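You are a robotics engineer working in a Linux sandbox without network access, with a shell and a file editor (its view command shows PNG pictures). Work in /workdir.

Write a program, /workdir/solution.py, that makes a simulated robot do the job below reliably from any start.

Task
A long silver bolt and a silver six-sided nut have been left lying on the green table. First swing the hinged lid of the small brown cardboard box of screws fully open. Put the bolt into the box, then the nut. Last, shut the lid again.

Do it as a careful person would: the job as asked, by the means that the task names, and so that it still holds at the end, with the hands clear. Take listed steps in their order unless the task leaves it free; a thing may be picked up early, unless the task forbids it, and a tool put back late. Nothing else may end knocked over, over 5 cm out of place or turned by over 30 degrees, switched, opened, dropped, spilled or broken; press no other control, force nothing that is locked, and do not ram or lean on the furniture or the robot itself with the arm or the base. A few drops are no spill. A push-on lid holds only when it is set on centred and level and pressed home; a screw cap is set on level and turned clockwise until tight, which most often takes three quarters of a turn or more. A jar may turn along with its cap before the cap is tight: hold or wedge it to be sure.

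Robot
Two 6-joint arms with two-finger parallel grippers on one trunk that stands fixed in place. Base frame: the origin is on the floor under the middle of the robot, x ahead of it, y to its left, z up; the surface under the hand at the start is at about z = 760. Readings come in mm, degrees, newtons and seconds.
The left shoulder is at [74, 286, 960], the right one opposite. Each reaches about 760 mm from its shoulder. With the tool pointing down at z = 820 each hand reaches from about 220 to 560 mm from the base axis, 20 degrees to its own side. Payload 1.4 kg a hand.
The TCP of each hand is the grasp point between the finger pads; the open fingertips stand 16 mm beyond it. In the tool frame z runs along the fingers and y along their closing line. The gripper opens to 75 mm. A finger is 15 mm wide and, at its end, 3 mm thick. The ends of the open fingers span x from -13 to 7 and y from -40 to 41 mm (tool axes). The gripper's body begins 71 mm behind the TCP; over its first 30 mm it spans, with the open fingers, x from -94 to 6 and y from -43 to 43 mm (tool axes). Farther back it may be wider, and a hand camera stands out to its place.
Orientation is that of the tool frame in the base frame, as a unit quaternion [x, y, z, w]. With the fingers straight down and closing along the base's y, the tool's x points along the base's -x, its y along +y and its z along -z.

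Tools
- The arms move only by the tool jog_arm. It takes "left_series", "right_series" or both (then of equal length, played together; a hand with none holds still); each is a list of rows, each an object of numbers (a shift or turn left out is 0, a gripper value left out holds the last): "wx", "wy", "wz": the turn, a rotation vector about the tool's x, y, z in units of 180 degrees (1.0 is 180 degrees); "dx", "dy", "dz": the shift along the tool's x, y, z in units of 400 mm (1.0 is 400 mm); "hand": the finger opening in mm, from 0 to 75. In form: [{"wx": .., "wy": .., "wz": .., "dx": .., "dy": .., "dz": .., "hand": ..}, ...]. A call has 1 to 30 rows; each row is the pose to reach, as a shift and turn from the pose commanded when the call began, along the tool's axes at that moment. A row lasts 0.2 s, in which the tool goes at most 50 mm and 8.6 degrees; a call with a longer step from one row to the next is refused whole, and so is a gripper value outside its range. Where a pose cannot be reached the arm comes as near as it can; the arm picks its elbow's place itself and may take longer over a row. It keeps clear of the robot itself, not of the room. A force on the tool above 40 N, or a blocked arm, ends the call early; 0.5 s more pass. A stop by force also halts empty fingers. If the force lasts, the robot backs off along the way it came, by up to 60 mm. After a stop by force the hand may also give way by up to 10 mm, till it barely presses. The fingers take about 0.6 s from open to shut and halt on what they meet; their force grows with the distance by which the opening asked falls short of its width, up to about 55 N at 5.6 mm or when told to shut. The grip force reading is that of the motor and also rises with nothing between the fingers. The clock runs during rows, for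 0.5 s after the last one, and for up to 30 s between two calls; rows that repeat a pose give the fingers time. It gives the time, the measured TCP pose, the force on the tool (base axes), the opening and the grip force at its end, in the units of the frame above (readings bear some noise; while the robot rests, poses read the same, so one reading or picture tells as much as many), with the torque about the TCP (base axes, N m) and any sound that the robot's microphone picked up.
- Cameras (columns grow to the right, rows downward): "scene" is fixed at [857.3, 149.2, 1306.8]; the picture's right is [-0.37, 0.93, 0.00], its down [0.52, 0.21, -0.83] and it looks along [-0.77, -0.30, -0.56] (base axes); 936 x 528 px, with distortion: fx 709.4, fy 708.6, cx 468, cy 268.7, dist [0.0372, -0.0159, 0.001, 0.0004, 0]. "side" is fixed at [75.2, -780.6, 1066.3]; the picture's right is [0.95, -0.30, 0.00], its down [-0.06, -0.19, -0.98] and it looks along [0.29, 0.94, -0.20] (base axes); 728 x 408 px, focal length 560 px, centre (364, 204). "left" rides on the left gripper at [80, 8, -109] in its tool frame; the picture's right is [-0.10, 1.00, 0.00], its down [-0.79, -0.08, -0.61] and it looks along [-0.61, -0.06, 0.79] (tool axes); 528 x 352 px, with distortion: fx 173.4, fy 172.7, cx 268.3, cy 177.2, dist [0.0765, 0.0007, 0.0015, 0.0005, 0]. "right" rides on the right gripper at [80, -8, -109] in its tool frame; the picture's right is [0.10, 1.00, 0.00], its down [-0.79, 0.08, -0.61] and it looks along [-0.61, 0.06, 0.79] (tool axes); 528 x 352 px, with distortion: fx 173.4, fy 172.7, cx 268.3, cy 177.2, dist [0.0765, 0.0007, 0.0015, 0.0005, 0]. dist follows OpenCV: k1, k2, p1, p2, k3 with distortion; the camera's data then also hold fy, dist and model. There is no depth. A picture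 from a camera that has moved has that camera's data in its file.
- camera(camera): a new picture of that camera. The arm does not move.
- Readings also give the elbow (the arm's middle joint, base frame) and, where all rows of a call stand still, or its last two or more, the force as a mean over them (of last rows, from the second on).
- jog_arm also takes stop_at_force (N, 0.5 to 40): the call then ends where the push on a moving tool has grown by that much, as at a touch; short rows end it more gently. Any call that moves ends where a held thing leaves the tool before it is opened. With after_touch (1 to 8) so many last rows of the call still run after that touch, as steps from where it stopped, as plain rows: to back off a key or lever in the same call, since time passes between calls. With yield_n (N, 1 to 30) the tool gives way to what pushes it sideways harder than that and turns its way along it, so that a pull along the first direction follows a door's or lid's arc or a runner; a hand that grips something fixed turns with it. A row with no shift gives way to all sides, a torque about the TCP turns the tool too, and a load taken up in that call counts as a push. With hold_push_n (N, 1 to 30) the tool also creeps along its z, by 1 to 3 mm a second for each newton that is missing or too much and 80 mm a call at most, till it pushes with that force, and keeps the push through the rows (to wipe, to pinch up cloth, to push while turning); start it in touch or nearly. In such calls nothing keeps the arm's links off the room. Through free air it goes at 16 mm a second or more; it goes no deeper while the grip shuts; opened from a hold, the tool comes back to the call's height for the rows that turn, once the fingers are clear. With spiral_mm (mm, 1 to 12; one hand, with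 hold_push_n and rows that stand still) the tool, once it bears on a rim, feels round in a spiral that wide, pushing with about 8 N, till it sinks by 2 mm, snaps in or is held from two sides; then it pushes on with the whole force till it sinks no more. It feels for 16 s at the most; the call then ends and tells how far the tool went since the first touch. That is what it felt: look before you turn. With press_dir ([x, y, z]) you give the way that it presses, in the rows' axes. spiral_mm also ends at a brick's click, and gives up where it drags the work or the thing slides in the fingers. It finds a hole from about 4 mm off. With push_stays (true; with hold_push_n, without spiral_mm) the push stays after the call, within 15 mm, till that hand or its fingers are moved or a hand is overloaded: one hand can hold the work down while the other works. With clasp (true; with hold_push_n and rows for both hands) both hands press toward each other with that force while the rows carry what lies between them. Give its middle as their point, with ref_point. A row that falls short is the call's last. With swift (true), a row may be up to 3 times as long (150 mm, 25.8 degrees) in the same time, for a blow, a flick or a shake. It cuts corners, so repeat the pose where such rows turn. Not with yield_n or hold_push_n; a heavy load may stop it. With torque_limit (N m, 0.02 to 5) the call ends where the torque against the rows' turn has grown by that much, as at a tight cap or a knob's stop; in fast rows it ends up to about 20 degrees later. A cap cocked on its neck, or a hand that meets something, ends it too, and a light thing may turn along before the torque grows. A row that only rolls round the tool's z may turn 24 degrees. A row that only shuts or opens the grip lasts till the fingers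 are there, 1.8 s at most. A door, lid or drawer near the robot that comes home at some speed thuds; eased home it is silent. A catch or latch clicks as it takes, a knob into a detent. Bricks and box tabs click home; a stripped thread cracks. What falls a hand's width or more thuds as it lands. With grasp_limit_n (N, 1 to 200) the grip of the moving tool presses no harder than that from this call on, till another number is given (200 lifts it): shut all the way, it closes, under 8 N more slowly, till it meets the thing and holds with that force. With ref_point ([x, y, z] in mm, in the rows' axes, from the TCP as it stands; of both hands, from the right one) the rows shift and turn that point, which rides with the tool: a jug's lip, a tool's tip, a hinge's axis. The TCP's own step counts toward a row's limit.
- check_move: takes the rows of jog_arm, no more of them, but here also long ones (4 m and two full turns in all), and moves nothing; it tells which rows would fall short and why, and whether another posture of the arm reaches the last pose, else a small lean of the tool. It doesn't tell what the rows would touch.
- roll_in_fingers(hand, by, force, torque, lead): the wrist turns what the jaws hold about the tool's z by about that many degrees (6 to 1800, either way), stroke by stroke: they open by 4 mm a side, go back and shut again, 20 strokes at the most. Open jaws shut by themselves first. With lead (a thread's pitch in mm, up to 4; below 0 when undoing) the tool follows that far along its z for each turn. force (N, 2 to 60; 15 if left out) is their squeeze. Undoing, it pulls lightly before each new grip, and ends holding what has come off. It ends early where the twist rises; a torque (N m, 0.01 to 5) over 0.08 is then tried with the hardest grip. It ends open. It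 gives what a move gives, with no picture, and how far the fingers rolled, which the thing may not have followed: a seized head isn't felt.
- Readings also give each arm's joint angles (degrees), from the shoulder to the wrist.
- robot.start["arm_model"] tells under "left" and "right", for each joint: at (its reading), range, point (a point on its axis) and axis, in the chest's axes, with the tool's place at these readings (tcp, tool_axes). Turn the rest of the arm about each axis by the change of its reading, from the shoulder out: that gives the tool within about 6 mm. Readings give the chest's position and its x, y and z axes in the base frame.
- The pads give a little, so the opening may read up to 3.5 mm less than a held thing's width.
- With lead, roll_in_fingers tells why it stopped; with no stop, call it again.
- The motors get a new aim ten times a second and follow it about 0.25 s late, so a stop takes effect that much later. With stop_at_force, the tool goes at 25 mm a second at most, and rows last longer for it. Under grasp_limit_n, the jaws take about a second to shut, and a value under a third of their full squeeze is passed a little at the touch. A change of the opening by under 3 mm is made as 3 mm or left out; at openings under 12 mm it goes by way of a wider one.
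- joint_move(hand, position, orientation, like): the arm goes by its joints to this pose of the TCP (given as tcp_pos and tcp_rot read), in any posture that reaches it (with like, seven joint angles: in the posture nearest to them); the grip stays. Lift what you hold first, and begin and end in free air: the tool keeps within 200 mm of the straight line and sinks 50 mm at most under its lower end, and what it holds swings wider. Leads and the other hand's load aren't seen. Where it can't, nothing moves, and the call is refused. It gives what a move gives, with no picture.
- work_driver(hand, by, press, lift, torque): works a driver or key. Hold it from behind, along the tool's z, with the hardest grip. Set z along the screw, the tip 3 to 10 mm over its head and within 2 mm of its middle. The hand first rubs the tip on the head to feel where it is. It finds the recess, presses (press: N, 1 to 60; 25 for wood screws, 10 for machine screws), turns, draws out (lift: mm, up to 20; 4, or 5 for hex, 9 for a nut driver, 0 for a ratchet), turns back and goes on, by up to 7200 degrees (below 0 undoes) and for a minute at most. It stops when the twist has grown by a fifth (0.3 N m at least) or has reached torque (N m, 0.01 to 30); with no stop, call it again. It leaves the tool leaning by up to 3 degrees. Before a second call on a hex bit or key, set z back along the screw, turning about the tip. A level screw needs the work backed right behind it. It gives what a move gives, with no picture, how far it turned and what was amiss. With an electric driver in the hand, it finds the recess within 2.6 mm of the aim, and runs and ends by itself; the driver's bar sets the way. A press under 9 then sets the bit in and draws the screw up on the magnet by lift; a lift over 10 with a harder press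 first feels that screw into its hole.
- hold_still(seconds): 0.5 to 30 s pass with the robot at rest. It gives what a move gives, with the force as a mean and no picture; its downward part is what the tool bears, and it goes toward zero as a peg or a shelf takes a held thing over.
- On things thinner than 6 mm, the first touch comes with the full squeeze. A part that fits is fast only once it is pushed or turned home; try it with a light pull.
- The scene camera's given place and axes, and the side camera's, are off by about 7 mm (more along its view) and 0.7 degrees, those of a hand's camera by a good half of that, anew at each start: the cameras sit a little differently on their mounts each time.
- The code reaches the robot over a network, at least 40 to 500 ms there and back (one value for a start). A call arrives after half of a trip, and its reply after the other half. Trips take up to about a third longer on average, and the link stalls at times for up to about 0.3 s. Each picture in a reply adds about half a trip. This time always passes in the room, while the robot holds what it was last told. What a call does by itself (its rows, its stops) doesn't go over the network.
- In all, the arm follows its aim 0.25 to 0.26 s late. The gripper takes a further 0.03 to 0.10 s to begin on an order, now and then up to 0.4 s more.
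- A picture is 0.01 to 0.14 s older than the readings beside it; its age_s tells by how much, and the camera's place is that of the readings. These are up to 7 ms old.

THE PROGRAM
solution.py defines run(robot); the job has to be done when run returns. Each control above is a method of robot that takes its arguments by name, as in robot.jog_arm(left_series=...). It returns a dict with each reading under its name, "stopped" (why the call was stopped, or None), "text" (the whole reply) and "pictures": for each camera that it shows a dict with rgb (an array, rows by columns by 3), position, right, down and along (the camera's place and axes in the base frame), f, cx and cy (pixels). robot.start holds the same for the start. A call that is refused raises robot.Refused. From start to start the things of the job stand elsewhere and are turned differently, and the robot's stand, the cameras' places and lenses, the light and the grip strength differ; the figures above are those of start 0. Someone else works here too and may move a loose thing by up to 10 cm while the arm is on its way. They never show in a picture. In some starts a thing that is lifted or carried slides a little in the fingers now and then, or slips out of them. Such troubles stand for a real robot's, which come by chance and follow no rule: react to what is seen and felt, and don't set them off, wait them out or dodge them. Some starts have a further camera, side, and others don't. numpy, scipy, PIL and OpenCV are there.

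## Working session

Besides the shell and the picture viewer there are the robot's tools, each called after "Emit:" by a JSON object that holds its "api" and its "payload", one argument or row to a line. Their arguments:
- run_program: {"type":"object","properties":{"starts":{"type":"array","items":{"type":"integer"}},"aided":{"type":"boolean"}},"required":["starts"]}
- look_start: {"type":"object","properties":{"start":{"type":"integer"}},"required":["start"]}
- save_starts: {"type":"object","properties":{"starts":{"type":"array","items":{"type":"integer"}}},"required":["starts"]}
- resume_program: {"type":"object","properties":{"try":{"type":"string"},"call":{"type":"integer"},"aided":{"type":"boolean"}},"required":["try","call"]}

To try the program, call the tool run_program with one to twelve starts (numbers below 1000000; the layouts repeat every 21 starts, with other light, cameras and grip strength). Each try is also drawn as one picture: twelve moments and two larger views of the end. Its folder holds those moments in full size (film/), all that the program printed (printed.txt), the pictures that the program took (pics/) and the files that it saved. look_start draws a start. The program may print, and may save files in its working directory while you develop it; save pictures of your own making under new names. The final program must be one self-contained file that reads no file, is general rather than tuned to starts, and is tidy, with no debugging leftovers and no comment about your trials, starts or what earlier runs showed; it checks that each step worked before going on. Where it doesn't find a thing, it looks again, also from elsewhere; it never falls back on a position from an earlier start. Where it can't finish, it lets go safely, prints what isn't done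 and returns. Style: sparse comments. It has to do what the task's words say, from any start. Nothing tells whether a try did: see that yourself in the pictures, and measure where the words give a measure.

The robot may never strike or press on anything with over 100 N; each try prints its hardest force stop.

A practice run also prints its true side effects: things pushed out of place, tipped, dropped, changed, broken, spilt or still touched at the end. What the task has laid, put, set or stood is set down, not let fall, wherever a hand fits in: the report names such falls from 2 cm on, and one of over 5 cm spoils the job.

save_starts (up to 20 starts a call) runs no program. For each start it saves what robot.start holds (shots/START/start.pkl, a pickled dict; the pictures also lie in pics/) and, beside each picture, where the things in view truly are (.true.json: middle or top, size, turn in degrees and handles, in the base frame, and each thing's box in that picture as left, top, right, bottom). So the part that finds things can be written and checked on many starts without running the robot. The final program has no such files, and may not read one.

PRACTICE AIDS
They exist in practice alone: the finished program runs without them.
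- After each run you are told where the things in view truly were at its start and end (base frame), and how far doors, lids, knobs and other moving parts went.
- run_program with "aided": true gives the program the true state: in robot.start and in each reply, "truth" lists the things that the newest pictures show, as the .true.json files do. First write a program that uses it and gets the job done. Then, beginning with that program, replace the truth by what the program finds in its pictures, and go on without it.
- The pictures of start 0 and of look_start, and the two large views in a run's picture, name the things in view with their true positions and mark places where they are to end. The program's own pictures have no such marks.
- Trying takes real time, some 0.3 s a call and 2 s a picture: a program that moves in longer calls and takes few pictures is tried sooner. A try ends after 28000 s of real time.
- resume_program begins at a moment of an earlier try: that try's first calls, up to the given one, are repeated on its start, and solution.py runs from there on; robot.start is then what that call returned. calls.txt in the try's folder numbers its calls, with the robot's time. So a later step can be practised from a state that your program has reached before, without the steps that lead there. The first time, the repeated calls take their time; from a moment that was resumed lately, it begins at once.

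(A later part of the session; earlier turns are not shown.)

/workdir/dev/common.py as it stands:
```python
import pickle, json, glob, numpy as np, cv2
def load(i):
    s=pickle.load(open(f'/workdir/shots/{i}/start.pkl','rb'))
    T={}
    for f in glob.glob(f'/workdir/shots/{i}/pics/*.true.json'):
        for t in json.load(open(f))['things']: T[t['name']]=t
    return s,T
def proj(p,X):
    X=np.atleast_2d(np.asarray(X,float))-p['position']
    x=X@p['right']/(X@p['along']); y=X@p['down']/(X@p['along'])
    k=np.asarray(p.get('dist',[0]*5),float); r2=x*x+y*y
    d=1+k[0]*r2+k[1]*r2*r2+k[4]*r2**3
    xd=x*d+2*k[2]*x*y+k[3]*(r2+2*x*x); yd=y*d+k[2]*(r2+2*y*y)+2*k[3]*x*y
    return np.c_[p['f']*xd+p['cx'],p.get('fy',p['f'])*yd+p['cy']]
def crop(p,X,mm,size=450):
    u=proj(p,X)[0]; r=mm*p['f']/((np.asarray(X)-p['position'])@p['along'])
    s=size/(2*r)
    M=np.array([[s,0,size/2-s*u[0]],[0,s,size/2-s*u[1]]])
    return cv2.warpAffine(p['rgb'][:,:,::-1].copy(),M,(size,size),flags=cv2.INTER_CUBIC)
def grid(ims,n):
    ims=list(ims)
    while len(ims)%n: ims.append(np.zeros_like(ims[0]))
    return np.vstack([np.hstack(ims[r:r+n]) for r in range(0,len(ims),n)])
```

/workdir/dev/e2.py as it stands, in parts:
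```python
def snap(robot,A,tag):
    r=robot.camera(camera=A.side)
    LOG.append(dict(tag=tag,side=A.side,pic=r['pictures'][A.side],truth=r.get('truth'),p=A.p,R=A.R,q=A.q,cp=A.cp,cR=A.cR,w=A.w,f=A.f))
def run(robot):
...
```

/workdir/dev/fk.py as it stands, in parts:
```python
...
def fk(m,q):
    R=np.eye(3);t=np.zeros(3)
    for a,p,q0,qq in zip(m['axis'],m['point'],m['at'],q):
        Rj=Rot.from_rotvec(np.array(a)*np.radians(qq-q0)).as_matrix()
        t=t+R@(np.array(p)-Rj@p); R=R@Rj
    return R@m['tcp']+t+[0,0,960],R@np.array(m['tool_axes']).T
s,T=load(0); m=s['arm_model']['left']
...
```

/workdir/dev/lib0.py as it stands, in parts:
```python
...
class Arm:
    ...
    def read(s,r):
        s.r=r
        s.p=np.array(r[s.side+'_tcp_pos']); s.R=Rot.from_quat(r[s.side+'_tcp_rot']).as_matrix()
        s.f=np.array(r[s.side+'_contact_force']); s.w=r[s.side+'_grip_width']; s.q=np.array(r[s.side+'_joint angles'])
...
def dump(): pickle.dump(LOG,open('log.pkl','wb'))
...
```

```bash
cd /workdir/dev; cat > v0.py <<'E'
import numpy as np, cv2
from scipy.spatial.transform import Rotation as Rot
from scipy.ndimage import map_coordinates
TABLE=760.
def rot(axis,deg): return Rot.from_euler(axis,deg,degrees=True).as_matrix()
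def turn(v): return Rot.from_rotvec(v,degrees=True).as_matrix()
def ramp(x,a,b): return np.clip((x-a)/(b-a),0,1)
class View:
    def __init__(s,pic):
        s.rgb=pic['rgb'].astype(np.float32)
        s.C=np.array(pic['position'],float)
        s.M=Rot.from_matrix(np.array([pic['right'],pic['down'],pic['along']])).as_matrix()
        s.K=np.array([[pic['f'],0,pic['cx']],[0,pic.get('fy',pic['f']),pic['cy']],[0,0,1.]])
        s.k=np.array(pic.get('dist',np.zeros(5)),float)
        r,g,b=np.moveaxis(cv2.GaussianBlur(s.rgb,(0,0),0.8)+4,2,0)
        s.brown=ramp(1-b/g,.09,.15)*ramp(r/g,.9,.99)*ramp(r/g,1.55,1.42)*ramp(b/g,.42,.52)
        s.green=ramp(g/np.maximum(r,b),1.04,1.12)
    def px(s,X,C=None,M=None):
        P=(np.asarray(X,float)-(s.C if C is None else C))@(s.M if M is None else M).T
        z=np.maximum(P[...,2],5); x,y=P[...,0]/z,P[...,1]/z
        r2=x*x+y*y; k=s.k; d=1+k[0]*r2+k[1]*r2*r2
        return np.stack([s.K[0,0]*(x*d+2*k[2]*x*y+k[3]*(r2+2*x*x))+s.K[0,2],s.K[1,1]*(y*d+k[2]*(r2+2*y*y)+2*k[3]*x*y)+s.K[1,2]],-1)
    def ray(s,u):
        n=cv2.undistortPointsIter(np.array(u,float).reshape(-1,1,2),s.K,s.k,None,None,(3,20,1e-6)).reshape(-1,2)
        return np.c_[n,np.ones(len(n))]@s.M
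def at(img,u):
    if img.ndim==3: return np.stack([at(img[...,c],u) for c in range(3)],-1)
    return map_coordinates(img,[u[...,1],u[...,0]],order=1,mode='nearest')
def box_quads(angle,D=(36,56,50,1.2,44,12)):
    a,b,h,t,e,w=D
    foot=np.array([[-a,-b],[a,-b],[a,b],[-a,b]])
    Q=[np.array([[*foot[i],0],[*foot[(i+1)%4],0],[*foot[(i+1)%4],h],[*foot[i],h]],float) for i in range(4)]
    Q.append(np.c_[foot,np.zeros(4)])
    piv=np.array([a,0,h]); Ry=rot('y',angle)
    lid=np.c_[foot,np.full(4,h+t)]; tab=np.array([[-e,-w,h+t],[-a,-w,h+t],[-a,w,h+t],[-e,w,h+t]])
    return np.array(Q+[(lid-piv)@Ry.T+piv,(tab-piv)@Ry.T+piv])
def box_edges(Q):
    E=[]
    for i in range(4): E+=[(Q[i,0],Q[i,1]),(Q[i,0],Q[i,3])]
    lid,tab=Q[5],Q[6]
    E+=[(lid[0],lid[1]),(lid[1],lid[2]),(lid[2],lid[3]),(lid[3],tab[2]),(tab[2],tab[3]),(tab[3],tab[0]),(tab[0],tab[1]),(tab[1],lid[0])]
    if lid[0,2]>55: E+=[(Q[i,3],Q[i,2]) for i in (0,2,3)]
    P,T,I=[],[],[]
    for i,(a,b) in enumerate(E):
        L=np.linalg.norm(b-a); n=max(2,int(L/3.5))
        for f in np.linspace(2.5/L,1-2.5/L,n): P.append(a+f*(b-a)); T.append((b-a)/L); I.append(i)
    return np.array(P),np.array(T),np.array(I)
def hits(Q,C,X):
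    """For rays from C through X: the share of the way at which each first meets a quad."""
    o,e1,e2=Q[:,0],Q[:,1]-Q[:,0],Q[:,3]-Q[:,0]; n=np.cross(e1,e2); d=X-C
    t=((o-C)*n).sum(1)/(d@n.T+1e-9)
    H=C+t[...,None]*d[:,None]-o
    a=(H*e1).sum(-1)/(e1*e1).sum(1); b=(H*e2).sum(-1)/(e2*e2).sum(1)
    return np.where((t>0)&(a>=0)&(a<=1)&(b>=0)&(b<=1),t,np.inf).min(1)
def silhouette(v,Q,C,M):
    m=np.zeros(v.brown.shape,np.uint8)
    f=np.linspace(0,1,5)[:-1,None]
    for q in Q:
        pts=np.vstack([q[i]+f*(q[(i+1)%4]-q[i]) for i in range(4)])
        cv2.fillPoly(m,[np.rint(np.clip(v.px(pts,C,M),-2000,2000)*16).astype(np.int32)],1,shift=4)
    return m
def measure(v,Q,C,M,hidden,reach):
    P,T,I=box_edges(Q)
    ok=hits(Q,C,P)>1-2.5/np.linalg.norm(P-C,axis=1)
    P,T,I=P[ok],T[ok],I[ok]
    u=v.px(P,C,M); t=v.px(P+T,C,M)-u; n=t[:,::-1]*[1,-1]/np.linalg.norm(t,axis=1)[:,None]
    side=np.cross(T,P-C); side/=np.linalg.norm(side,axis=1)[:,None]
    side*=np.sign(((v.px(P+side,C,M)-u)*n).sum(1))[:,None]
    plus,minus=np.isfinite(hits(Q,C,P+2*side)),np.isfinite(hits(Q,C,P-2*side))
    n[plus&~minus]*=-1; outer=plus!=minus
    s=np.arange(-reach-2.5,reach+2.6,.5); U=u[:,None]+s[:,None]*n[:,None]
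    col=np.sqrt(at(v.rgb,U)); br=at(v.brown,U)
    g=np.linalg.norm(col[:,6:-4]-col[:,4:-6],axis=-1)
    gate=br[:,:-10]*np.where(outer[:,None],1-br[:,10:],br[:,10:])
    sc=g*gate*np.exp(-.3*(s[5:-5]/reach)**2)
    k=np.clip(sc.argmax(1),2,sc.shape[1]-3); r=np.arange(len(k))
    win=g[r[:,None],k[:,None]+np.arange(-2,3)]**3+1e-9
    off=s[5:-5][k]+.5*(win@np.arange(-2,3))/win.sum(1)
    H,W=v.brown.shape
    free=(at(hidden,u+off[:,None]*n)<.5)&(u[:,0]>4)&(u[:,0]<W-4)&(u[:,1]>4)&(u[:,1]<H-4)
    w=ramp(sc[r,k],.3,1.)*free*np.where(outer,1,.7)
    return P,u+off[:,None]*n,n,w,I,free&outer
def fit(v,cam,x0,sig,quads,hidden,reaches=(8,6,4,3,2,2),x=None):
    x=np.array(x0 if x is None else x,float)
    for reach in reaches:
        P,u,n,w,I,seen=measure(v,quads,*cam(x),hidden,reach)
        f=lambda x:((v.px(P,*cam(x))-u)*n).sum(1)
        for _ in range(4):
            r=f(x); J=np.array([(f(x+.01*e)-r)/.01 for e in np.eye(len(x))]).T
            W=w/(1+(r/(.25*reach))**2)**2
            A=J.T@(J*W[:,None])+np.diag(1/sig**2)
            x=x-np.linalg.solve(A,J.T@(W*r)+(x-x0)/sig**2)
    r=f(x)
    return x,dict(r=r,w=w,I=I,u=u,P=P,n=n,good=((abs(r)<1)&(w>.3))[seen].mean(),cov=np.linalg.inv(A),seen=seen)
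def shift(v,m,hidden,R=35):
    S=(v.brown*1.5-.5-.5*v.green)*(1-hidden)
    S=cv2.copyMakeBorder(S.astype(np.float32),R,R,R,R,cv2.BORDER_CONSTANT,value=0)
    x,y,w,h=cv2.boundingRect(m)
    c=cv2.matchTemplate(S[y:y+h+2*R,x:x+w+2*R],m[y:y+h,x:x+w].astype(np.float32),cv2.TM_CCORR)
    j,i=np.unravel_index(c.argmax(),c.shape)
    return np.array([i-R,j-R]),c.max()/m.sum()
def grip_mask(v,p,R,w):
    m=np.zeros(v.brown.shape,np.uint8)
    parts=[[[x,y,z] for x in(8,-94) for y in(-48,48) for z in(-55,-100)],[[x,y,z] for x in(-5,-94) for y in(-48,48) for z in(-100,-150)]]
    for s in(1,-1): parts.append([[x,s*(w/2+y),z] for x,y,z in[(5,0,16),(5,2,16),(-3,0,16),(7,0,-70),(7,28,-50),(7,28,-70),(-70,0,-52)]])
    for q in parts: cv2.fillConvexPoly(m,cv2.convexHull(np.rint(v.px(p+np.array(q)@R.T)).astype(np.int32)),1)
    return cv2.dilate(m,np.ones((11,11),np.uint8)).astype(np.float32)
def hand_fit(v,p,R,w,B,angle=0):
    hid=grip_mask(v,p,R,w); Q=box_quads(angle)
    cam=lambda x:(p+x[:3]+turn(x[3:])@(v.C-p)-B,v.M@turn(x[3:]).T)
    d,sc=shift(v,silhouette(v,Q,*cam(np.zeros(6))),hid)
    c=B+[0,0,25]; a=v.ray(v.px(c)+d)[0]; b=c-v.C
    wv=np.degrees(np.cross(a/np.linalg.norm(a),b/np.linalg.norm(b)))
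    x=np.r_[(v.C-p)-turn(wv)@(v.C-p),wv]
    x,info=fit(v,cam,np.zeros(6),np.array([15,15,15,4,4,4.]),Q,hid,x=x)
    info['hid']=hid; info['cam']=cam(x)
    return x,info
def draw(v,info,size=400):
    u=info['u']; lo,hi=u.min(0)-12,u.max(0)+12; s=size/max(hi-lo)
    A=np.array([[s,0,-s*lo[0]],[0,s,-s*lo[1]]])
    im=cv2.warpAffine((v.rgb*(1-.25*info['hid'][...,None]))[:,:,::-1].astype(np.uint8),A,(size,size),flags=cv2.INTER_CUBIC)
    for q,w,m in zip(u,info['w'],v.px(info['P'],*info['cam'])):
        cv2.circle(im,tuple(np.rint((m-lo)*s).astype(int)),1,(255,0,255),-1)
        if w>.3: cv2.circle(im,tuple(np.rint((q-lo)*s).astype(int)),1,(255,255,0),-1)
    return im
E
cat > t1.py <<'E'
from common import *
from v0 import *
import sys
np.set_printoptions(precision=1,suppress=True,linewidth=200)
ims=[];out=[]
for st in (0,2,12):
    LOG=pickle.load(open(f'../runs/004_start{st}/log.pkl','rb'))
    B=np.array(load(st)[1]['box of screws']['centre'])-[0,0,25]
    for e in LOG[1:]:
        if e['tag']!='b': continue
        v=View(e['pic']); x,info=hand_fit(v,e['p'],e['R'],e['w'],B)
        out.append((st,e['side'],e['q'],e['p'],e['R'],x,info['cov'],info['good'],e['cp'],e['cR']))
        if st==12:
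            print(st,e['side'][0],e['q'],'dp',x[:3],'dr',x[3:],'good %.2f'%info['good'],np.sqrt(np.diag(info['cov']))[:3]*.5)
            ims.append(draw(v,info,300))
cv2.imwrite('a0.png',grid(ims,6)); pickle.dump(out,open('fits.pkl','wb'))
E
time python3 t1.py
```

```text
12 l [43.1 60.6  0.  30.6 88.1 89.5 43. ] dp [ 7.9 -4.1 -4.5] dr [ 1.7 -1.8 -3.3] good 1.00 [0.3 0.6 0.2]
12 l [46.7 66.6  0.  29.4 84.1 89.8  2.1] dp [ 5.  -9.1 -4.8] dr [ 3.  -2.2 -3.1] good 0.89 [0.2 0.2 0.2]
12 l [ 50.4  61.5   0.   40.7  78.7  89.9 -39.2] dp [ 0.5 -6.8 -4.2] dr [ 0.9 -2.2 -3.2] good 0.98 [0.3 0.1 0.2]
12 l [ 50.4  61.3   0.   35.1  83.5  89.9 -39.2] dp [ 0.5 -7.5 -3.9] dr [ 0.8 -2.3 -3.2] good 0.99 [0.4 0.2 0.2]
12 l [ 40.3  40.    0.   89.   51.5  90.  -49.7] dp [-1.  -7.9 -1.9] dr [ 0.3 -2.2 -3.2] good 1.00 [1.3 0.9 0.8]
12 l [ 38.1  37.6   0.   93.   50.1  90.  -51.8] dp [-1.3 -8.  -3. ] dr [ 0.1 -2.2 -3.2] good 1.00 [2.  1.3 2.9]
12 l [29.5 39.9  0.  88.9 51.7 90.  28.9] dp [ 6.4 -4.8 -2.7] dr [ 1.5 -1.7 -3.6] good 0.97 [0.2 0.2 0.4]
12 l [ 47.9  30.2   0.   92.8  57.4  89.9 -41.6] dp [ 0.4 -7.  -2.8] dr [ 0.4 -2.4 -3.1] good 0.95 [0.4 0.7 0.6]
12 l [ 63.4  35.3   0.   86.6  43.6 116.3 -30.2] dp [-0.3 -7.2 -2.5] dr [ 2.4 -2.4 -2.7] good 0.97 [0.3 0.2 0.3]
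12 l [ 69.8  36.2   0.  103.1  13.9 139.8 -31.8] dp [ 0.4 -5.9 -1.3] dr [ 3.2 -2.2 -1.5] good 0.83 [0.2 0.2 0.2]
12 l [ 69.8  38.1   0.  104.3  11.  139.8 -32. ] dp [ 0.3 -5.9 -1.1] dr [ 3.3 -2.3 -1.6] good 0.84 [0.2 0.1 0.2]
12 l [ 69.7  37.8   0.  104.3  13.3 139.8 -32.1] dp [ 0.3 -5.6 -2.2] dr [ 3.4 -2.1 -1.7] good 0.83 [0.2 0.1 0.2]
12 r [34.4 39.6  0.  69.  71.2 89.6 34.2] dp [ -2.7   6.8 -14.1] dr [ 0.8 -3.1 -1.5] good 1.00 [0.3 0.6 0.2]
12 r [38.5 43.   0.  71.  65.2 89.9 -5.9] dp [ -4.3   4.9 -13.1] dr [ 0.8 -3.1 -1.7] good 0.99 [0.2 0.1 0.2]
12 r [ 42.4  40.9   0.   77.7  62.2  89.9 -47.3] dp [ -3.6   2.  -12.5] dr [ 1.4 -2.3 -1.7] good 0.97 [0.3 0.1 0.2]
12 r [ 42.5  39.9   0.   75.6  65.7  90.  -47.3] dp [ -4.1   2.1 -13.9] dr [ 1.2 -2.6 -1.7] good 0.97 [0.4 0.2 0.2]
12 r [ 28.6  30.    0.  105.3  45.5  90.2 -61.4] dp [-2.5  3.7 -7.9] dr [-0.6 -2.8 -0.9] good 0.96 [1.1 1.  2.3]
12 r [ 25.8  28.4   0.  108.   44.3  90.2 -64.2] dp [-0.   3.7 -7.7] dr [-0.6 -1.9  0.1] good 1.00 [2.2 1.3 3. ]
12 r [ 17.1  32.    0.  100.8  47.1  90.1  16.8] dp [ -1.2   6.4 -12.2] dr [ 0.3 -3.4 -1.1] good 0.99 [0.2 0.2 0.4]
12 r [ 36.6  17.    0.  111.1  51.8  89.9 -52.7] dp [ -2.9   2.2 -10.3] dr [ 1.4 -3.1 -1.7] good 0.94 [0.4 0.7 0.7]
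12 r [ 56.1  18.6   0.  112.4  31.6 114.4 -37.7] dp [-2.1  2.6 -9.2] dr [ 2.7 -2.3 -1.3] good 0.96 [0.3 0.2 0.2]
12 r [ 63.9  21.3   0.  129.4  -3.1 136.9 -40. ] dp [ 0.4  0.1 -5. ] dr [ 3.6 -1.8 -0.9] good 0.95 [0.2 0.2 0.2]
12 r [ 63.9  24.3   0.  130.1  -6.5 136.9 -39.9] dp [ 0.3  0.1 -4.4] dr [ 3.5 -1.9 -0.8] good 0.94 [0.2 0.1 0.2]
12 r [ 63.9  22.9   0.  130.1  -3.9 136.9 -40. ] dp [ 0.5  0.1 -5.3] dr [ 3.5 -1.8 -0.9] good 0.93 [0.2 0.2 0.2]/workdir/dev/v0.py:94: RuntimeWarning: Mean of empty slice.
  return x,dict(r=r,w=w,I=I,u=u,P=P,n=n,good=((abs(r)<1)&(w>.3))[seen].mean(),cov=np.linalg.inv(A),seen=seen)
numpy/_core/_methods.py:144: RuntimeWarning: invalid value encountered in scalar divide
  ret = ret.dtype.type(ret / rcount)

real	0m2.698s
user	0m2.638s
sys	0m0.173s
```

View /workdir/dev/a0.png

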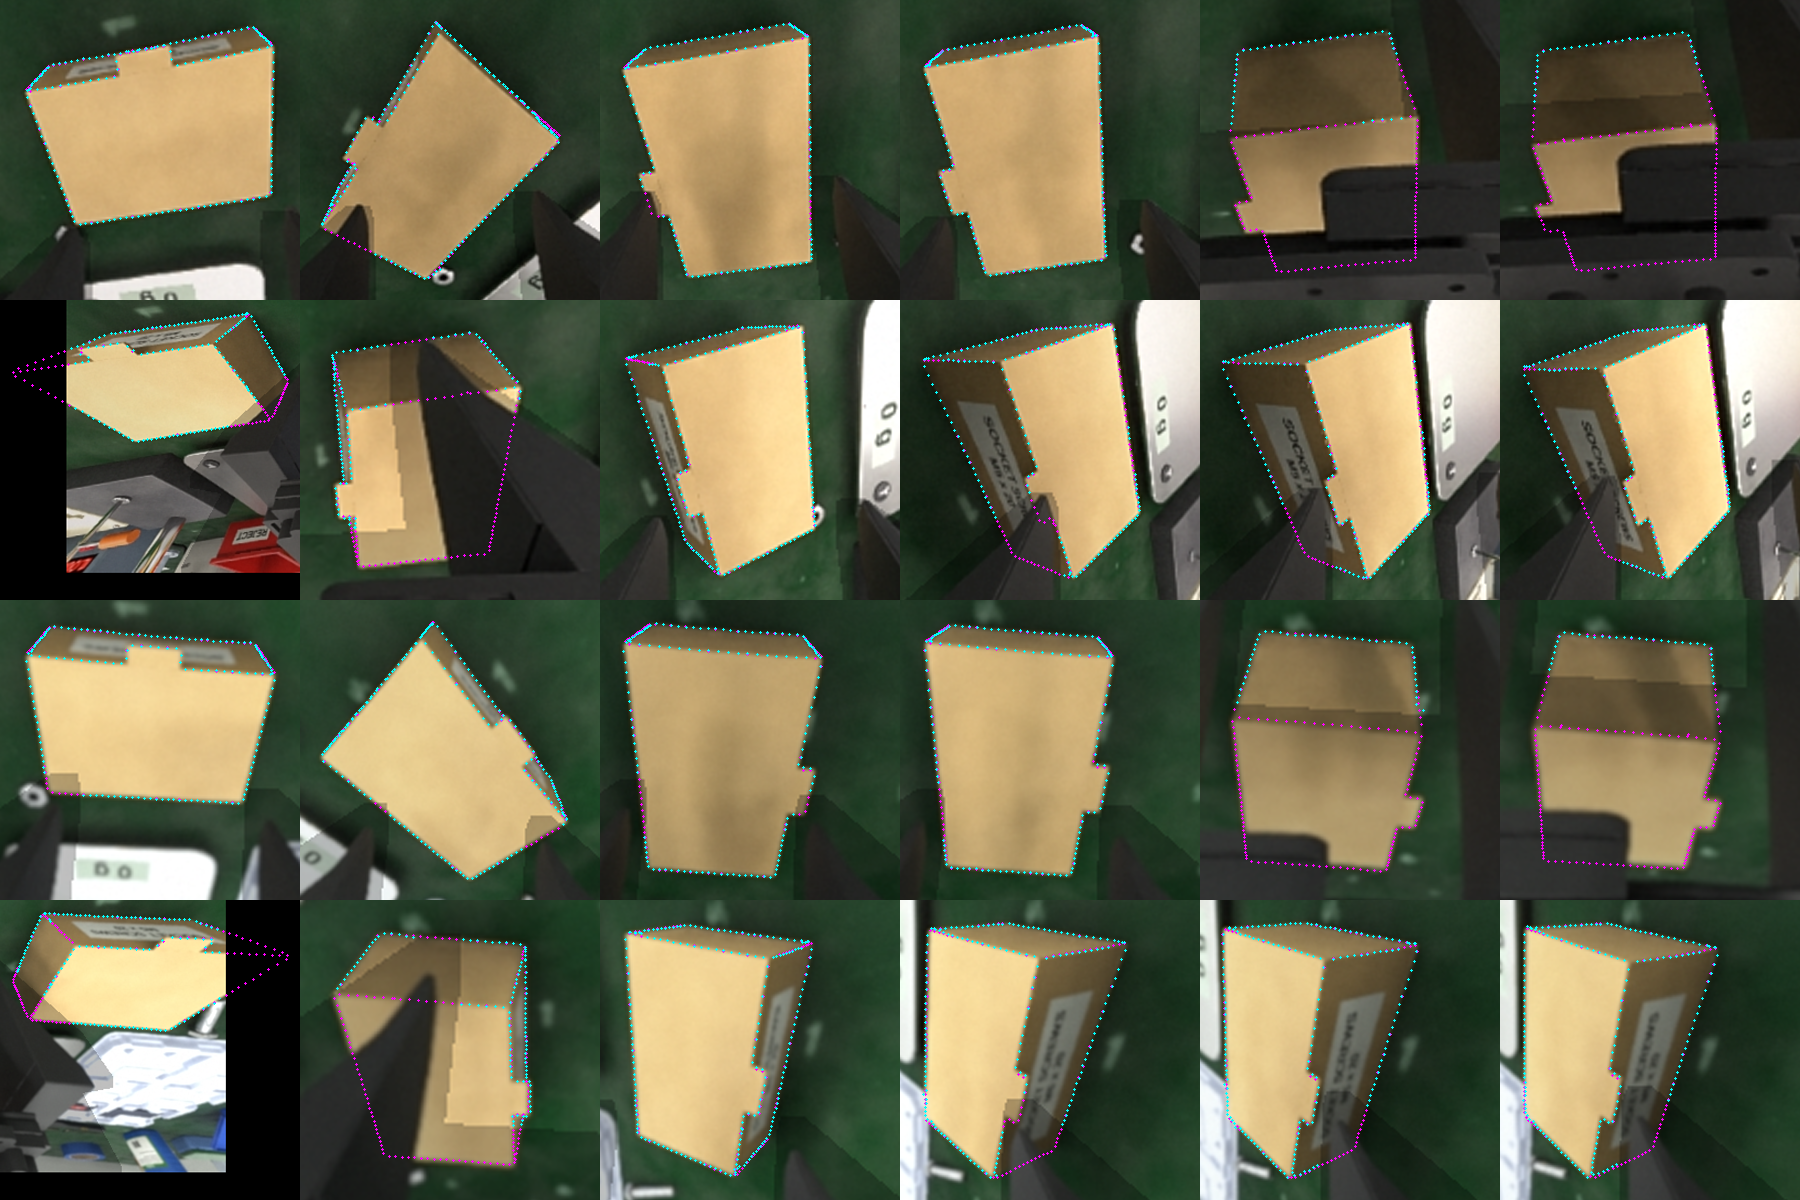

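```bash
cd /workdir/dev; cat > k0.py <<'E'
import numpy as np
from scipy.spatial.transform import Rotation as Rot
class Chain:
    def __init__(s,m,origin=(0,0,960)):
        k=[i for i,a in enumerate(m['axis']) if np.any(a)]; s.k=k
        s.axis=np.array(m['axis'])[k]; s.axis/=np.linalg.norm(s.axis,axis=1)[:,None]
        s.point=np.array(m['point'])[k]+origin; s.q0=np.array(m['at'])[k]; s.range=np.array(m['range'])[k]
        s.tcp=np.array(m['tcp'])+origin; s.R0=Rot.from_matrix(np.array(m['tool_axes']).T).as_matrix()
        s.X=np.array([np.cross(np.eye(3),a) for a in s.axis])
    def fk(s,q):
        q=np.asarray(q,float); th=np.radians(q-s.q0)[...,None,None]
        Rj=np.eye(3)+np.sin(th)*s.X+(1-np.cos(th))*(s.X@s.X)
        R=np.broadcast_to(np.eye(3),q.shape[:-1]+(3,3)); t=np.zeros(q.shape[:-1]+(3,)); A=[];P=[]
        for j in range(6):
            A.append(R@s.axis[j]); P.append(R@s.point[j]+t)
            R=R@Rj[...,j,:,:]; t=P[-1]-R@s.point[j]
        p=R@s.tcp+t; A=np.stack(A,-2); P=np.stack(P,-2)
        J=np.concatenate([np.radians(np.cross(A,p[...,None,:]-P)),A],-1).swapaxes(-1,-2)
        return p,R@s.R0,J,P
    def ik(s,p,R,q,n=12):
        q=np.broadcast_to(q,np.shape(p)[:-1]+(6,)).copy()
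        for _ in range(n):
            a,B,J,_=s.fk(q)
            e=np.concatenate([p-a,Rot.from_matrix((R@B.swapaxes(-1,-2)).reshape(-1,3,3)).as_rotvec(degrees=True).reshape(a.shape)],-1)
            d=np.linalg.solve(J.swapaxes(-1,-2)@J+.002*np.eye(6),(J.swapaxes(-1,-2)@e[...,None]))[...,0]
            q+=d/np.maximum(1,abs(d).max(-1,keepdims=True)/25)
        return q,np.linalg.norm(e,axis=-1)
E
cat > t2.py <<'E'
from common import *
from v0 import *
from k0 import *
from scipy.optimize import least_squares
np.set_printoptions(precision=1,suppress=True,linewidth=200)
F=pickle.load(open('fits.pkl','rb'))
for st in (0,2,12):
  for side in('left','right'):
    ch=Chain(load(st)[0]['arm_model'][side])
    D=[f for f in F if f[0]==st and f[1]==side and f[7]>.7 and np.sqrt(np.trace(f[6][:3,:3]))<2.5]
    if st==0 and side=='right': D=D[:-2]
    def grav(q):
        p,R,J,P=ch.fk(q)
        pts=[(P[1]+P[2])/2,(P[2]+P[3])/2,P[3],P[4],p+R@[-44,0,-110]]; ms=[1.4,1.0,.4,.4,.8]; last=[1,2,3,4,5]
        return np.array([sum(m*9.81e-3*np.cross(x-P[j],[0,0,-1])@J[3:,j] for x,m,l in zip(pts,ms,last) if l>=j) for j in range(6)])
    def res(z,raw=False):
        o=[]
        for f in D:
            q=f[2][ch.k]; p0,R0,_,_=ch.fk(q)
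            dq=z[:6].copy()
            if len(z)>12: dq+=grav(q)*z[12:18]
            p1,R1,_,_=ch.fk(q+dq); p1=p1+R1@z[6:9]; R1=R1@turn(z[9:12])
            e=f[5]-np.r_[p1-p0,Rot.from_matrix(R1@R0.T).as_rotvec(degrees=True)]
            o.append(e if raw else np.linalg.solve(np.linalg.cholesky(f[6]+np.diag([.3]*3+[.02]*3)),e))
        return np.array(o) if raw else np.r_[np.ravel(o),z[:6]/3,z[6:9]/3,z[9:12]/.4,z[12:]/1]
    for n in(12,18):
        z=least_squares(res,np.zeros(n)).x
        print(st,side,len(D),'dq',z[:6],'mount',z[6:12],'flex*10',z[12:]*10,'rms',res(z,True).std(0))
    if st==12:
      for f in F:
        if f[0]==st and f[1]==side:
            q=f[2][ch.k]; qc,e=ch.ik(f[8],f[9],q); print('   q',q,'lag',np.round(q-qc,2)*10,'tau',grav(q))
E
python3 t2.py
```

```text
0 left 9 dq [-1.6  1.6 -2.1  2.3  1.1 -1. ] mount [ 5.7 -5.2 -1.8 -0.7  0.9  0.1] flex*10 [] rms [1.2 2.3 0.6 0.6 0.5 0.6]
0 left 9 dq [-1.2  2.2 -3.8  2.6  1.6 -0.3] mount [ 6.6 -3.9  0.5 -0.6  0.6  0.1] flex*10 [ 0.  -0.4  1.8 21.   3.1  0. ] rms [0.8 1.8 0.9 0.8 0.3 0.5]
0 right 7 dq [-2.2  1.7 -1.8  1.8 -1.3  0.2] mount [-2.3  8.1  7.4  0.9  0.8 -0.1] flex*10 [] rms [1.1 2.4 0.7 0.8 0.6 0.5]
0 right 7 dq [-1.9  2.  -3.5  2.1 -1.   0.6] mount [-1.7  7.   9.8  0.8  0.6 -0.1] flex*10 [ 0.  -0.3  2.3 17.3  4.9  0. ] rms [0.6 2.  0.6 0.9 0.5 0.4]
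2 left 9 dq [ 0.7 -1.6  2.3 -3.   0.7 -0.1] mount [ 0.8  3.9 -0.3  1.2 -2.1 -0.1] flex*10 [] rms [1.8 2.5 3.2 0.7 0.7 0.2]
2 left 9 dq [ 0.  -2.1  2.2 -3.7 -0.1 -1.1] mount [-0.5  1.  -4.2  1.  -1.5  0. ] flex*10 [ -0.    0.5   1.7 -16.2   7.2   0. ] rms [1.3 2.  3.  0.7 0.8 0.2]
2 right 9 dq [ 0.6 -0.3  0.7 -2.   0.5  0.2] mount [-2.9  1.9 -6.2 -0.4 -0.9 -0. ] flex*10 [] rms [0.8 1.2 1.1 0.4 0.3 0.2]
2 right 9 dq [ 0.5 -1.6  0.7 -2.2  0.2 -0. ] mount [-3.3  2.6 -5.6 -0.2 -0.7 -0. ] flex*10 [-0.   1.   0.4  6.   8.8 -0. ] rms [0.5 1.3 0.6 0.4 0.2 0.2]
12 left 10 dq [ 0.3  0.3 -0.  -0.9  1.4 -3.2] mount [-5.1 -5.6  1.5 -0.8  0.2  0.1] flex*10 [] rms [0.8 0.9 0.6 0.5 0.3 0.3]
12 left 10 dq [ 0.4 -0.2  0.1 -0.8  1.5 -3. ] mount [-5.1 -5.2  2.8 -0.8  0.1  0.1] flex*10 [ 0.   0.4 -0.9 14.3  2.2  0. ] rms [0.9 0.6 0.6 0.5 0.2 0.2]
   q [43.1 60.6 30.6 88.1 89.5 43. ] lag [ -7.7 -89.5 168.5 -83.3  -4.8  -9.1] tau [ 0.  12.7  5.2  0.2  0.   0. ]
   q [46.7 66.6 29.4 84.1 89.8  2.1] lag [ -6.4 -76.1 156.5 -76.2  -2.   -2.5] tau [ 0.  13.1  5.3  0.2  0.   0. ]
   q [ 50.4  61.5  40.7  78.7  89.9 -39.2] lag [ -5.1 -20.6  56.8 -27.2  -1.   -1.2] tau [ 0.  12.8  5.3  0.1  0.   0. ]
   q [ 50.4  61.3  35.1  83.5  89.9 -39.2] lag [ -5.1 -44.9  90.5 -46.5  -1.   -1.2] tau [ 0.  12.8  5.3  0.2  0.  -0. ]
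   q [ 40.3  40.   89.   51.5  90.  -49.7] lag [ -2.7  -1.9  17.3 -10.4   0.   -2.8] tau [ 0.  10.3  4.8  0.1 -0.   0. ]
   q [ 38.1  37.6  93.   50.1  90.  -51.8] lag [-3.4  0.  12.7 -5.7  0.  -2.5] tau [ 0.  10.   4.8  0.1 -0.   0. ]
   q [29.5 39.9 88.9 51.7 90.  28.9] lag [ -4.8  -0.6  12.3  -6.7   0.  -10.9] tau [ 0.  10.3  4.9  0.1 -0.   0. ]
   q [ 47.9  30.2  92.8  57.4  89.9 -41.6] lag [-6.1  0.4 12.  -8.3 -1.  -1.2] tau [0.  9.3 5.1 0.1 0.  0. ]
   q [ 63.4  35.3  86.6  43.6 116.3 -30.2] lag [ -0.5 -22.1  33.6 -11.7  -2.7  -2.2] tau [ 0.  10.3  5.4  0.5 -0.2 -0. ]
   q [ 69.8  36.2 103.1  13.9 139.8 -31.8] lag [ -1.4 -16.   15.5  -6.6  -5.1   6.7] tau [ 0.   9.9  4.9  0.7 -0.3 -0. ]
   q [ 69.8  38.1 104.3  11.  139.8 -32. ] lag [ -1.4 -16.5  20.5  -9.   -5.1   4.7] tau [ 0.  10.   4.7  0.7 -0.3 -0. ]
   q [ 69.7  37.8 104.3  13.3 139.8 -32.1] lag [ -2.4   0.   27.5 -12.6  -5.1   3.7] tau [ 0.   9.9  4.7  0.6 -0.3 -0. ]
12 right 10 dq [ 1.2 -0.5  1.7 -2.8  1.2  2.7] mount [ 2.9  0.3  8.  -0.  -0.8  0. ] flex*10 [] rms [0.8 1.2 1.  0.4 0.3 0.3]
12 right 10 dq [ 0.8 -1.9  1.  -3.2  0.7  2.3] mount [ 2.5  1.8  6.7  0.2 -0.7  0. ] flex*10 [-0.   1.4  2.   1.7  0.9 -0. ] rms [0.6 1.  0.5 0.4 0.3 0.3]
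   q [34.4 39.6 69.  71.2 89.6 34.2] lag [-0.8 -5.7  5.3 -1.6 -3.9 -2.9] tau [ 0.  10.8  5.3  0.2  0.  -0. ]
   q [38.5 43.  71.  65.2 89.9 -5.9] lag [-1.8 -7.7 -5.1  4.8 -0.9  4.1] tau [ 0.  11.1  5.3  0.2  0.   0. ]
   q [ 42.4  40.9  77.7  62.2  89.9 -47.3] lag [-1.7  8.2 -1.5  1.3 -0.9  1.2] tau [ 0.  10.8  5.2  0.1  0.  -0. ]
   q [ 42.5  39.9  75.6  65.7  90.  -47.3] lag [-0.7  8.6  6.6 -3.1  0.1  1.2] tau [ 0.  10.7  5.2  0.1 -0.  -0. ]
   q [ 28.6  30.  105.3  45.5  90.2 -61.4] lag [ 0.7  9.2 -5.2  4.   2.1  0.6] tau [ 0.   8.8  4.6  0.1 -0.  -0. ]
   q [ 25.8  28.4 108.   44.3  90.2 -64.2] lag [ 1.  10.1 -4.9  1.9  2.1  1. ] tau [ 0.   8.6  4.5  0.1 -0.  -0. ]
   q [ 17.1  32.  100.8  47.1  90.1  16.8] lag [ 2.8 -1.  -1.5  1.5  1.1 -0.2] tau [ 0.   9.2  4.7  0.2 -0.   0. ]
   q [ 36.6  17.  111.1  51.8  89.9 -52.7] lag [-1.3  6.8 -4.7 -3.1 -0.9  5.7] tau [0.  7.4 4.9 0.2 0.  0. ]
   q [ 56.1  18.6 112.4  31.6 114.4 -37.7] lag [-0.9 -5.6  6.9  2.8 -1.4  0.1] tau [ 0.   7.9  5.1  0.5 -0.2 -0. ]
   q [ 63.9  21.3 129.4  -3.1 136.9 -40. ] lag [-0.3 -6.1 -2.7  5.9 -4.7  4.6] tau [ 0.   7.4  4.3  0.8 -0.3 -0. ]
   q [ 63.9  24.3 130.1  -6.5 136.9 -39.9] lag [-0.3 -3.7 -2.9  6.8 -4.7  5.6] tau [ 0.   7.6  4.1  0.8 -0.3 -0. ]
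   q [ 63.9  22.9 130.1  -3.9 136.9 -40. ] lag [-0.3  9.9  4.3 -2.1 -4.7  4.6] tau [ 0.   7.5  4.1  0.7 -0.3 -0. ]
```

```bash
cd /workdir/dev; cat > g2.py <<'E'
from common import *
ims=[]
for st,side in [(0,'left'),(2,'right'),(12,'left')]:
    LOG=pickle.load(open(f'../runs/004_start{st}/log.pkl','rb'))
    for e in LOG[1:]:
        if e['side']==side and e['tag']!='b':
            ims.append(np.clip(cv2.resize(e['pic']['rgb'][140:260,170:370,::-1],(600,360),interpolation=cv2.INTER_CUBIC)*1.8,0,255).astype(np.uint8)); print(e['w'])
cv2.imwrite('a0.png',grid(ims,3))
E
python3 g2.py | xargs
```

```text
75.0 40.0 0.0 75.0 40.0 0.0 75.0 39.9 0.0
```

View /workdir/dev/a0.png

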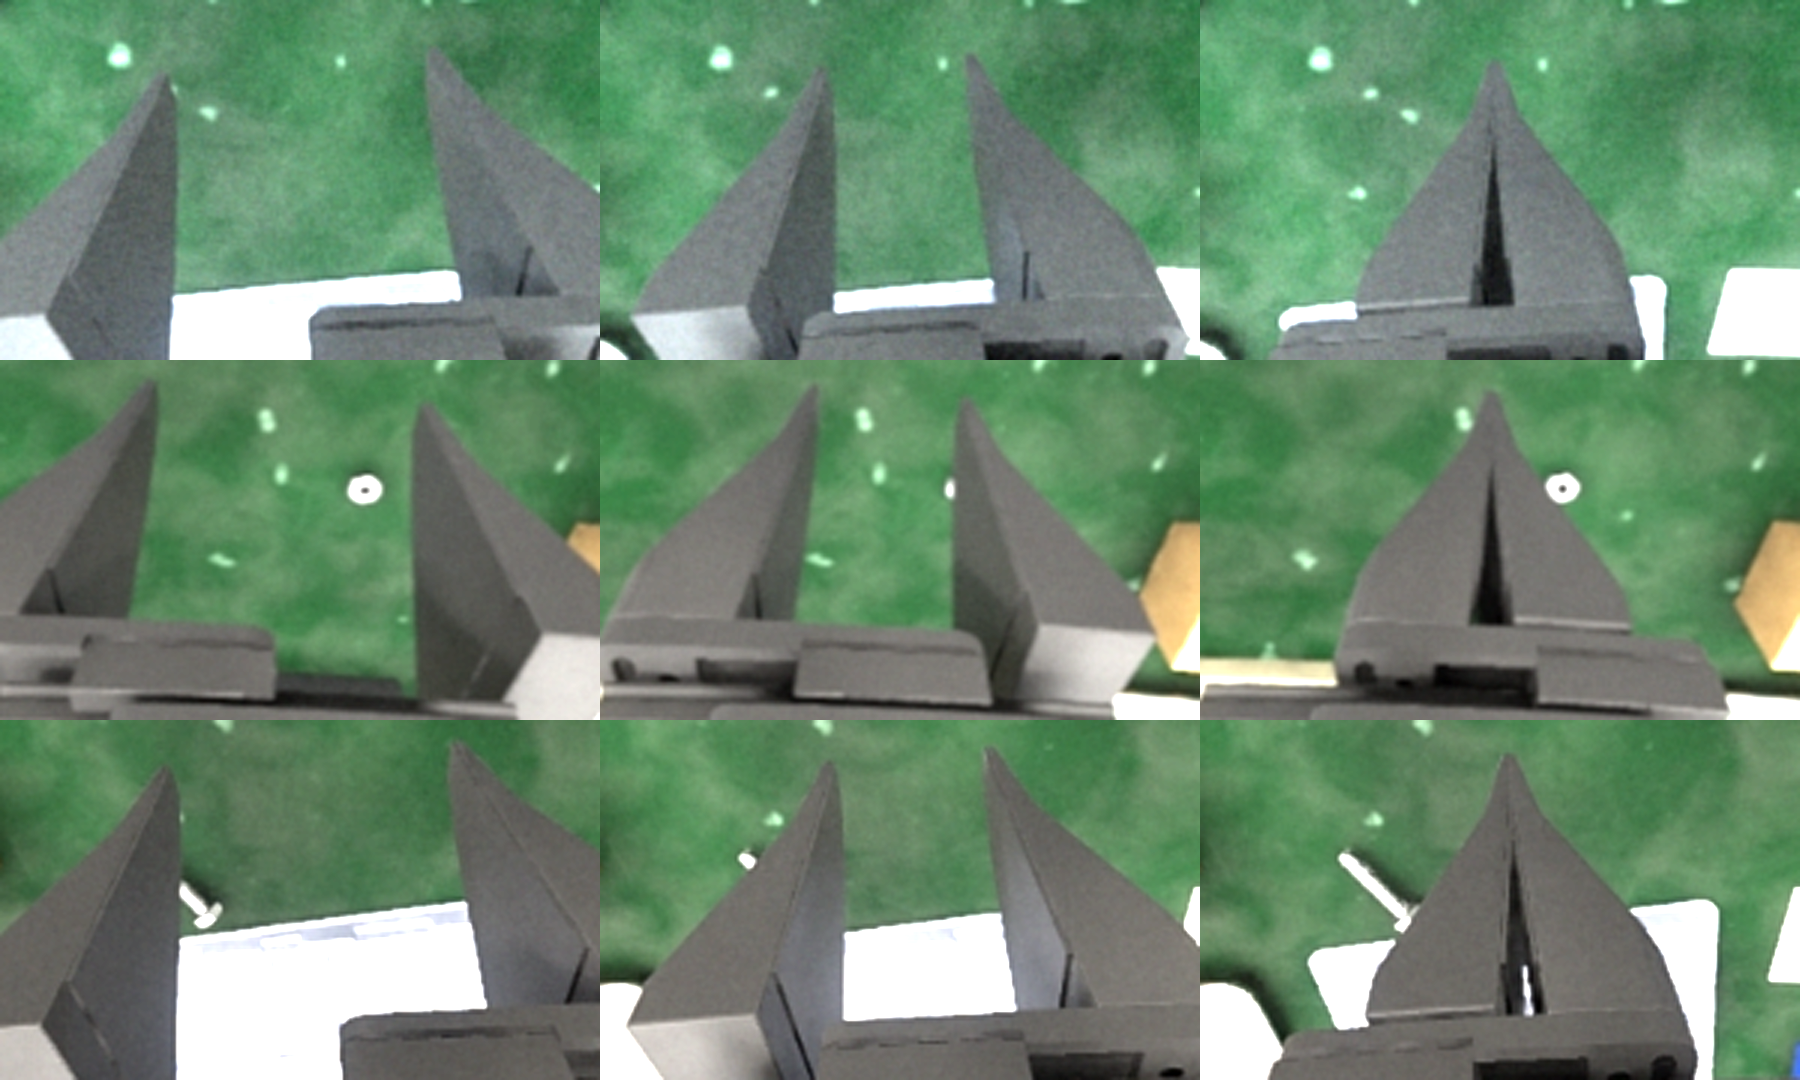

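```bash
cd /workdir/dev; cat > g3.py <<'E'
from common import *
from v0 import *
from scipy.optimize import least_squares
np.set_printoptions(precision=1,suppress=True,linewidth=200)
items=[]
for i in range(40):
    s,T=load(i)
    for side in('left','right'): items.append(((i,side),View(s['pictures'][side]),np.array(s[side+'_tcp_pos']),Rot.from_quat(s[side+'_tcp_rot']).as_matrix(),75.))
for st in(0,2,12):
    for e in pickle.load(open(f'../runs/004_start{st}/log.pkl','rb'))[1:]:
        if e['tag']!='b': items.append(((st,e['side']),View(e['pic']),e['p'],e['R'],e['w']))
for side in('left','right'):
    print(side,np.mean([R.T@(v.C-p) for k,v,p,R,w in items if k[1]==side],0)*10,np.std([R.T@(v.C-p) for k,v,p,R,w in items if k[1]==side],0)*10); print(np.mean([v.M@R for k,v,p,R,w in items if k[1]==side],0)*1000)
OUT=np.array([[5,15,-28],[4,4.,0],[3,1.,15.5],[3,0,16],[-3,0,15],[-30,0,-15.]])
def samples(O,w):
    P,T=[],[]
    for s in(1,-1):
        V=O*[1,s,1]+[0,s*w/2,0]
        for i,n in enumerate((10,6,1,2,10)):
            if w<5 and i>2: continue
            for f in (np.arange(n)+.5)/n: P.append(V[i]+f*(V[i+1]-V[i])); T.append(s*(V[i+1]-V[i]))
    return np.array(P),np.array(T)
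def cam(v,p,R,x): return R.T@(v.C-p)+x[:3],v.M@R@turn(x[3:]).T
def meas(v,C,M,O,w,reach):
    P,T=samples(O,w); u=v.px(P,C,M); t=v.px(P+.01*T,C,M)-u; n=t[:,::-1]*[1,-1]/np.linalg.norm(t,axis=1)[:,None]
    s=np.arange(-reach-2.5,reach+2.6,.5); U=u[:,None]+s[:,None]*n[:,None]
    col=at(v.sm,U); gr=at(v.green,U)
    ch=col[...,1]-(col[...,0]+col[...,2])/2
    g=np.maximum(ch[:,7:-3]-ch[:,3:-7],0)
    sc=g*(1-gr[:,:-10])*gr[:,10:]*np.exp(-.3*(s[5:-5]/reach)**2)*(col[:,10:,1]<130)*(col[:,:-10,1]<130)
    k=np.clip(sc.argmax(1),3,sc.shape[1]-4); r=np.arange(len(k))
    win=g[r[:,None],k[:,None]+np.arange(-3,4)]**3+1e-9
    off=s[5:-5][k]+.5*(win@np.arange(-3,4))/win.sum(1)
    return u+off[:,None]*n,n,ramp(sc[r,k],2,6)
for it in items: it[1].sm=cv2.GaussianBlur(it[1].rgb,(0,0),.7)
X={it[0]:np.zeros(6) for it in items}; sig=np.array([3,3,3,.5,.5,.5])
for reach in(9,6,4,3,2,2,2):
    Ms=[meas(v,*cam(v,p,R,X[k]),OUT,w,reach) for k,v,p,R,w in items]
    def r1(j,x,O):
        k,v,p,R,w=items[j]; u,n,wt=Ms[j]
        r=((v.px(samples(O,w)[0],*cam(v,p,R,x))-u)*n).sum(1)/.4
        return wt*r/(1+(r/(reach*1.2))**2)**.5
    keys=list(X)
    for _ in range(3):
        H=np.zeros((6*len(keys)+18,)*2); g=np.zeros(len(H)); allr=[]
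        for j,it in enumerate(items):
            x=X[it[0]]; r=r1(j,x,OUT); allr.append(r[Ms[j][2]>.9])
            J=np.array([(r1(j,x+.01*e,OUT)-r)/.01 for e in np.eye(6)]+[(r1(j,x,OUT+.01*e.reshape(6,3))-r)/.01 for e in np.eye(18)]).T
            idx=np.r_[6*keys.index(it[0])+np.arange(6),len(H)-18+np.arange(18)]
            H[np.ix_(idx,idx)]+=J.T@J; g[idx]+=J.T@r
        pr=np.r_[np.tile(1/sig**2,len(keys)),np.array([[.3,.3,1e4],[.3,.3,1e4],[3,3,3],[3,1e4,3],[3,1e4,3],[.3,3,1e4]]).ravel()]
        g[:-18]+=pr[:-18]*np.concatenate([X[k] for k in keys])
        d=-np.linalg.solve(H+np.diag(pr),g)
        for i,k in enumerate(keys): X[k]=X[k]+d[6*i:6*i+6]
        OUT=OUT+d[-18:].reshape(6,3)
    A=np.array(list(X.values())); print(reach,'rms px',np.concatenate(allr).std()*.4,A.mean(0),A.std(0),OUT.ravel())
for st in(0,2,12): print(st,X[st,'left'],X[st,'right'])
ims=[]
for k,v,p,R,w in items[:4]+items[80:84]:
    im=np.clip(cv2.resize(v.rgb[140:230,200:340,::-1],None,fx=3.4,fy=3.4,interpolation=cv2.INTER_CUBIC)*1.8,0,255).astype(np.uint8)
    for u in v.px(samples(OUT,w)[0],*cam(v,p,R,X[k])): cv2.circle(im,tuple(np.rint((u-[200,140]+.5)*3.4-.5).astype(int)),1,(255,0,255),-1)
    ims.append(im)
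cv2.imwrite('a0.png',grid(ims,4))
E
time python3 g3.py
```

```text
left [  797.7    74.6 -1083.8] [7.8 7.5 7.5]
[[ -97.   995.3    0.2]
 [-787.   -76.6 -612.2]
 [-609.3  -59.5  790.7]]
right [  806.8   -76.3 -1098.1] [8.2 8.8 3.3]
[[  97.3  995.3    0.2]
 [-786.9   77.1 -612.2]
 [-609.3   59.4  790.7]]
9 rms px 2.142700876099784 [-0.3  0.7  2.3 -0.1  0.1  0.1] [7.3 4.3 5.1 0.6 0.5 0.6] [ -0.3   9.2 -28.  -18.8   3.3   0.    5.3  -4.9  14.    3.3   0.   14.1  10.1   0.    0.9 -36.9  -4.4 -15. ]
6 rms px 1.0951447035972097 [-0.4  0.4  0.6 -0.   0.  -0. ] [5.2 3.1 5.4 0.4 0.4 0.5] [ -5.8   8.2 -28.  -21.5   0.    0.   10.5  -4.2  13.    5.7   0.   14.4  15.3   0.   -8.8 -36.5  -4.  -15. ]
4 rms px 0.6937265009478903 [-0.2  0.5  0.2  0.   0.   0. ] [4.5 3.3 4.8 0.4 0.3 0.5] [ -4.4   7.1 -28.  -22.1  -0.    0.   12.5  -3.3  12.5   8.2   0.   14.9  17.1   0.1 -12.8 -36.4  -4.4 -15. ]
3 rms px 0.4629524941515124 [-0.   0.6  0.3  0.   0.  -0. ] [4.  2.6 4.1 0.3 0.3 0.3] [ -3.    2.9 -28.  -21.9  -0.1   0.   13.   -3.1  13.3   9.4   0.   14.9  17.8   0.1 -15.8 -34.8  -5.3 -15. ]
2 rms px 0.3332205280285192 [0.2 0.6 0.1 0.1 0.  0. ] [3.4 2.5 3.7 0.2 0.3 0.2] [ -3.5  -3.  -28.  -21.7  -0.    0.   12.8  -2.8  13.7   9.8   0.   14.9  18.1   0.1 -17.1 -35.1  -5.1 -15. ]
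2 rms px 0.3035922387145417 [ 0.3  0.6 -0.1  0.1  0.   0. ] [3.2 2.5 3.7 0.3 0.2 0.2] [ -8.7  -2.2 -28.  -21.1   0.1   0.   12.4  -2.5  14.5  10.2   0.   14.9  18.7   0.1 -18.5 -35.5  -4.7 -15. ]
2 rms px 0.30106073276490225 [ 0.4  0.6 -0.4  0.1  0.   0.1] [3.1 2.6 3.5 0.2 0.2 0.2] [-16.   -1.2 -28.  -20.5   0.1   0.   11.4  -1.9  16.1  10.4   0.   14.9  18.8   0.1 -19.5 -35.7  -4.5 -15. ]
0 [ 5.2  1.3 -4.7  0.2  0.4 -0. ] [-2.9  3.9  8.8  0.4 -0.2  0.5]
2 [ 1.9  6.1 -1.6  0.3  0.2 -0.3] [ 1.7  7.2  1.2 -0.2  0.2 -0.2]
12 [-4.  -2.4  1.8  0.1  0.   0.2] [-10.5   0.5  -2.7  -0.1  -0.9   0.2]
real	0m16.326s
user	0m15.660s
sys	0m0.748s
```

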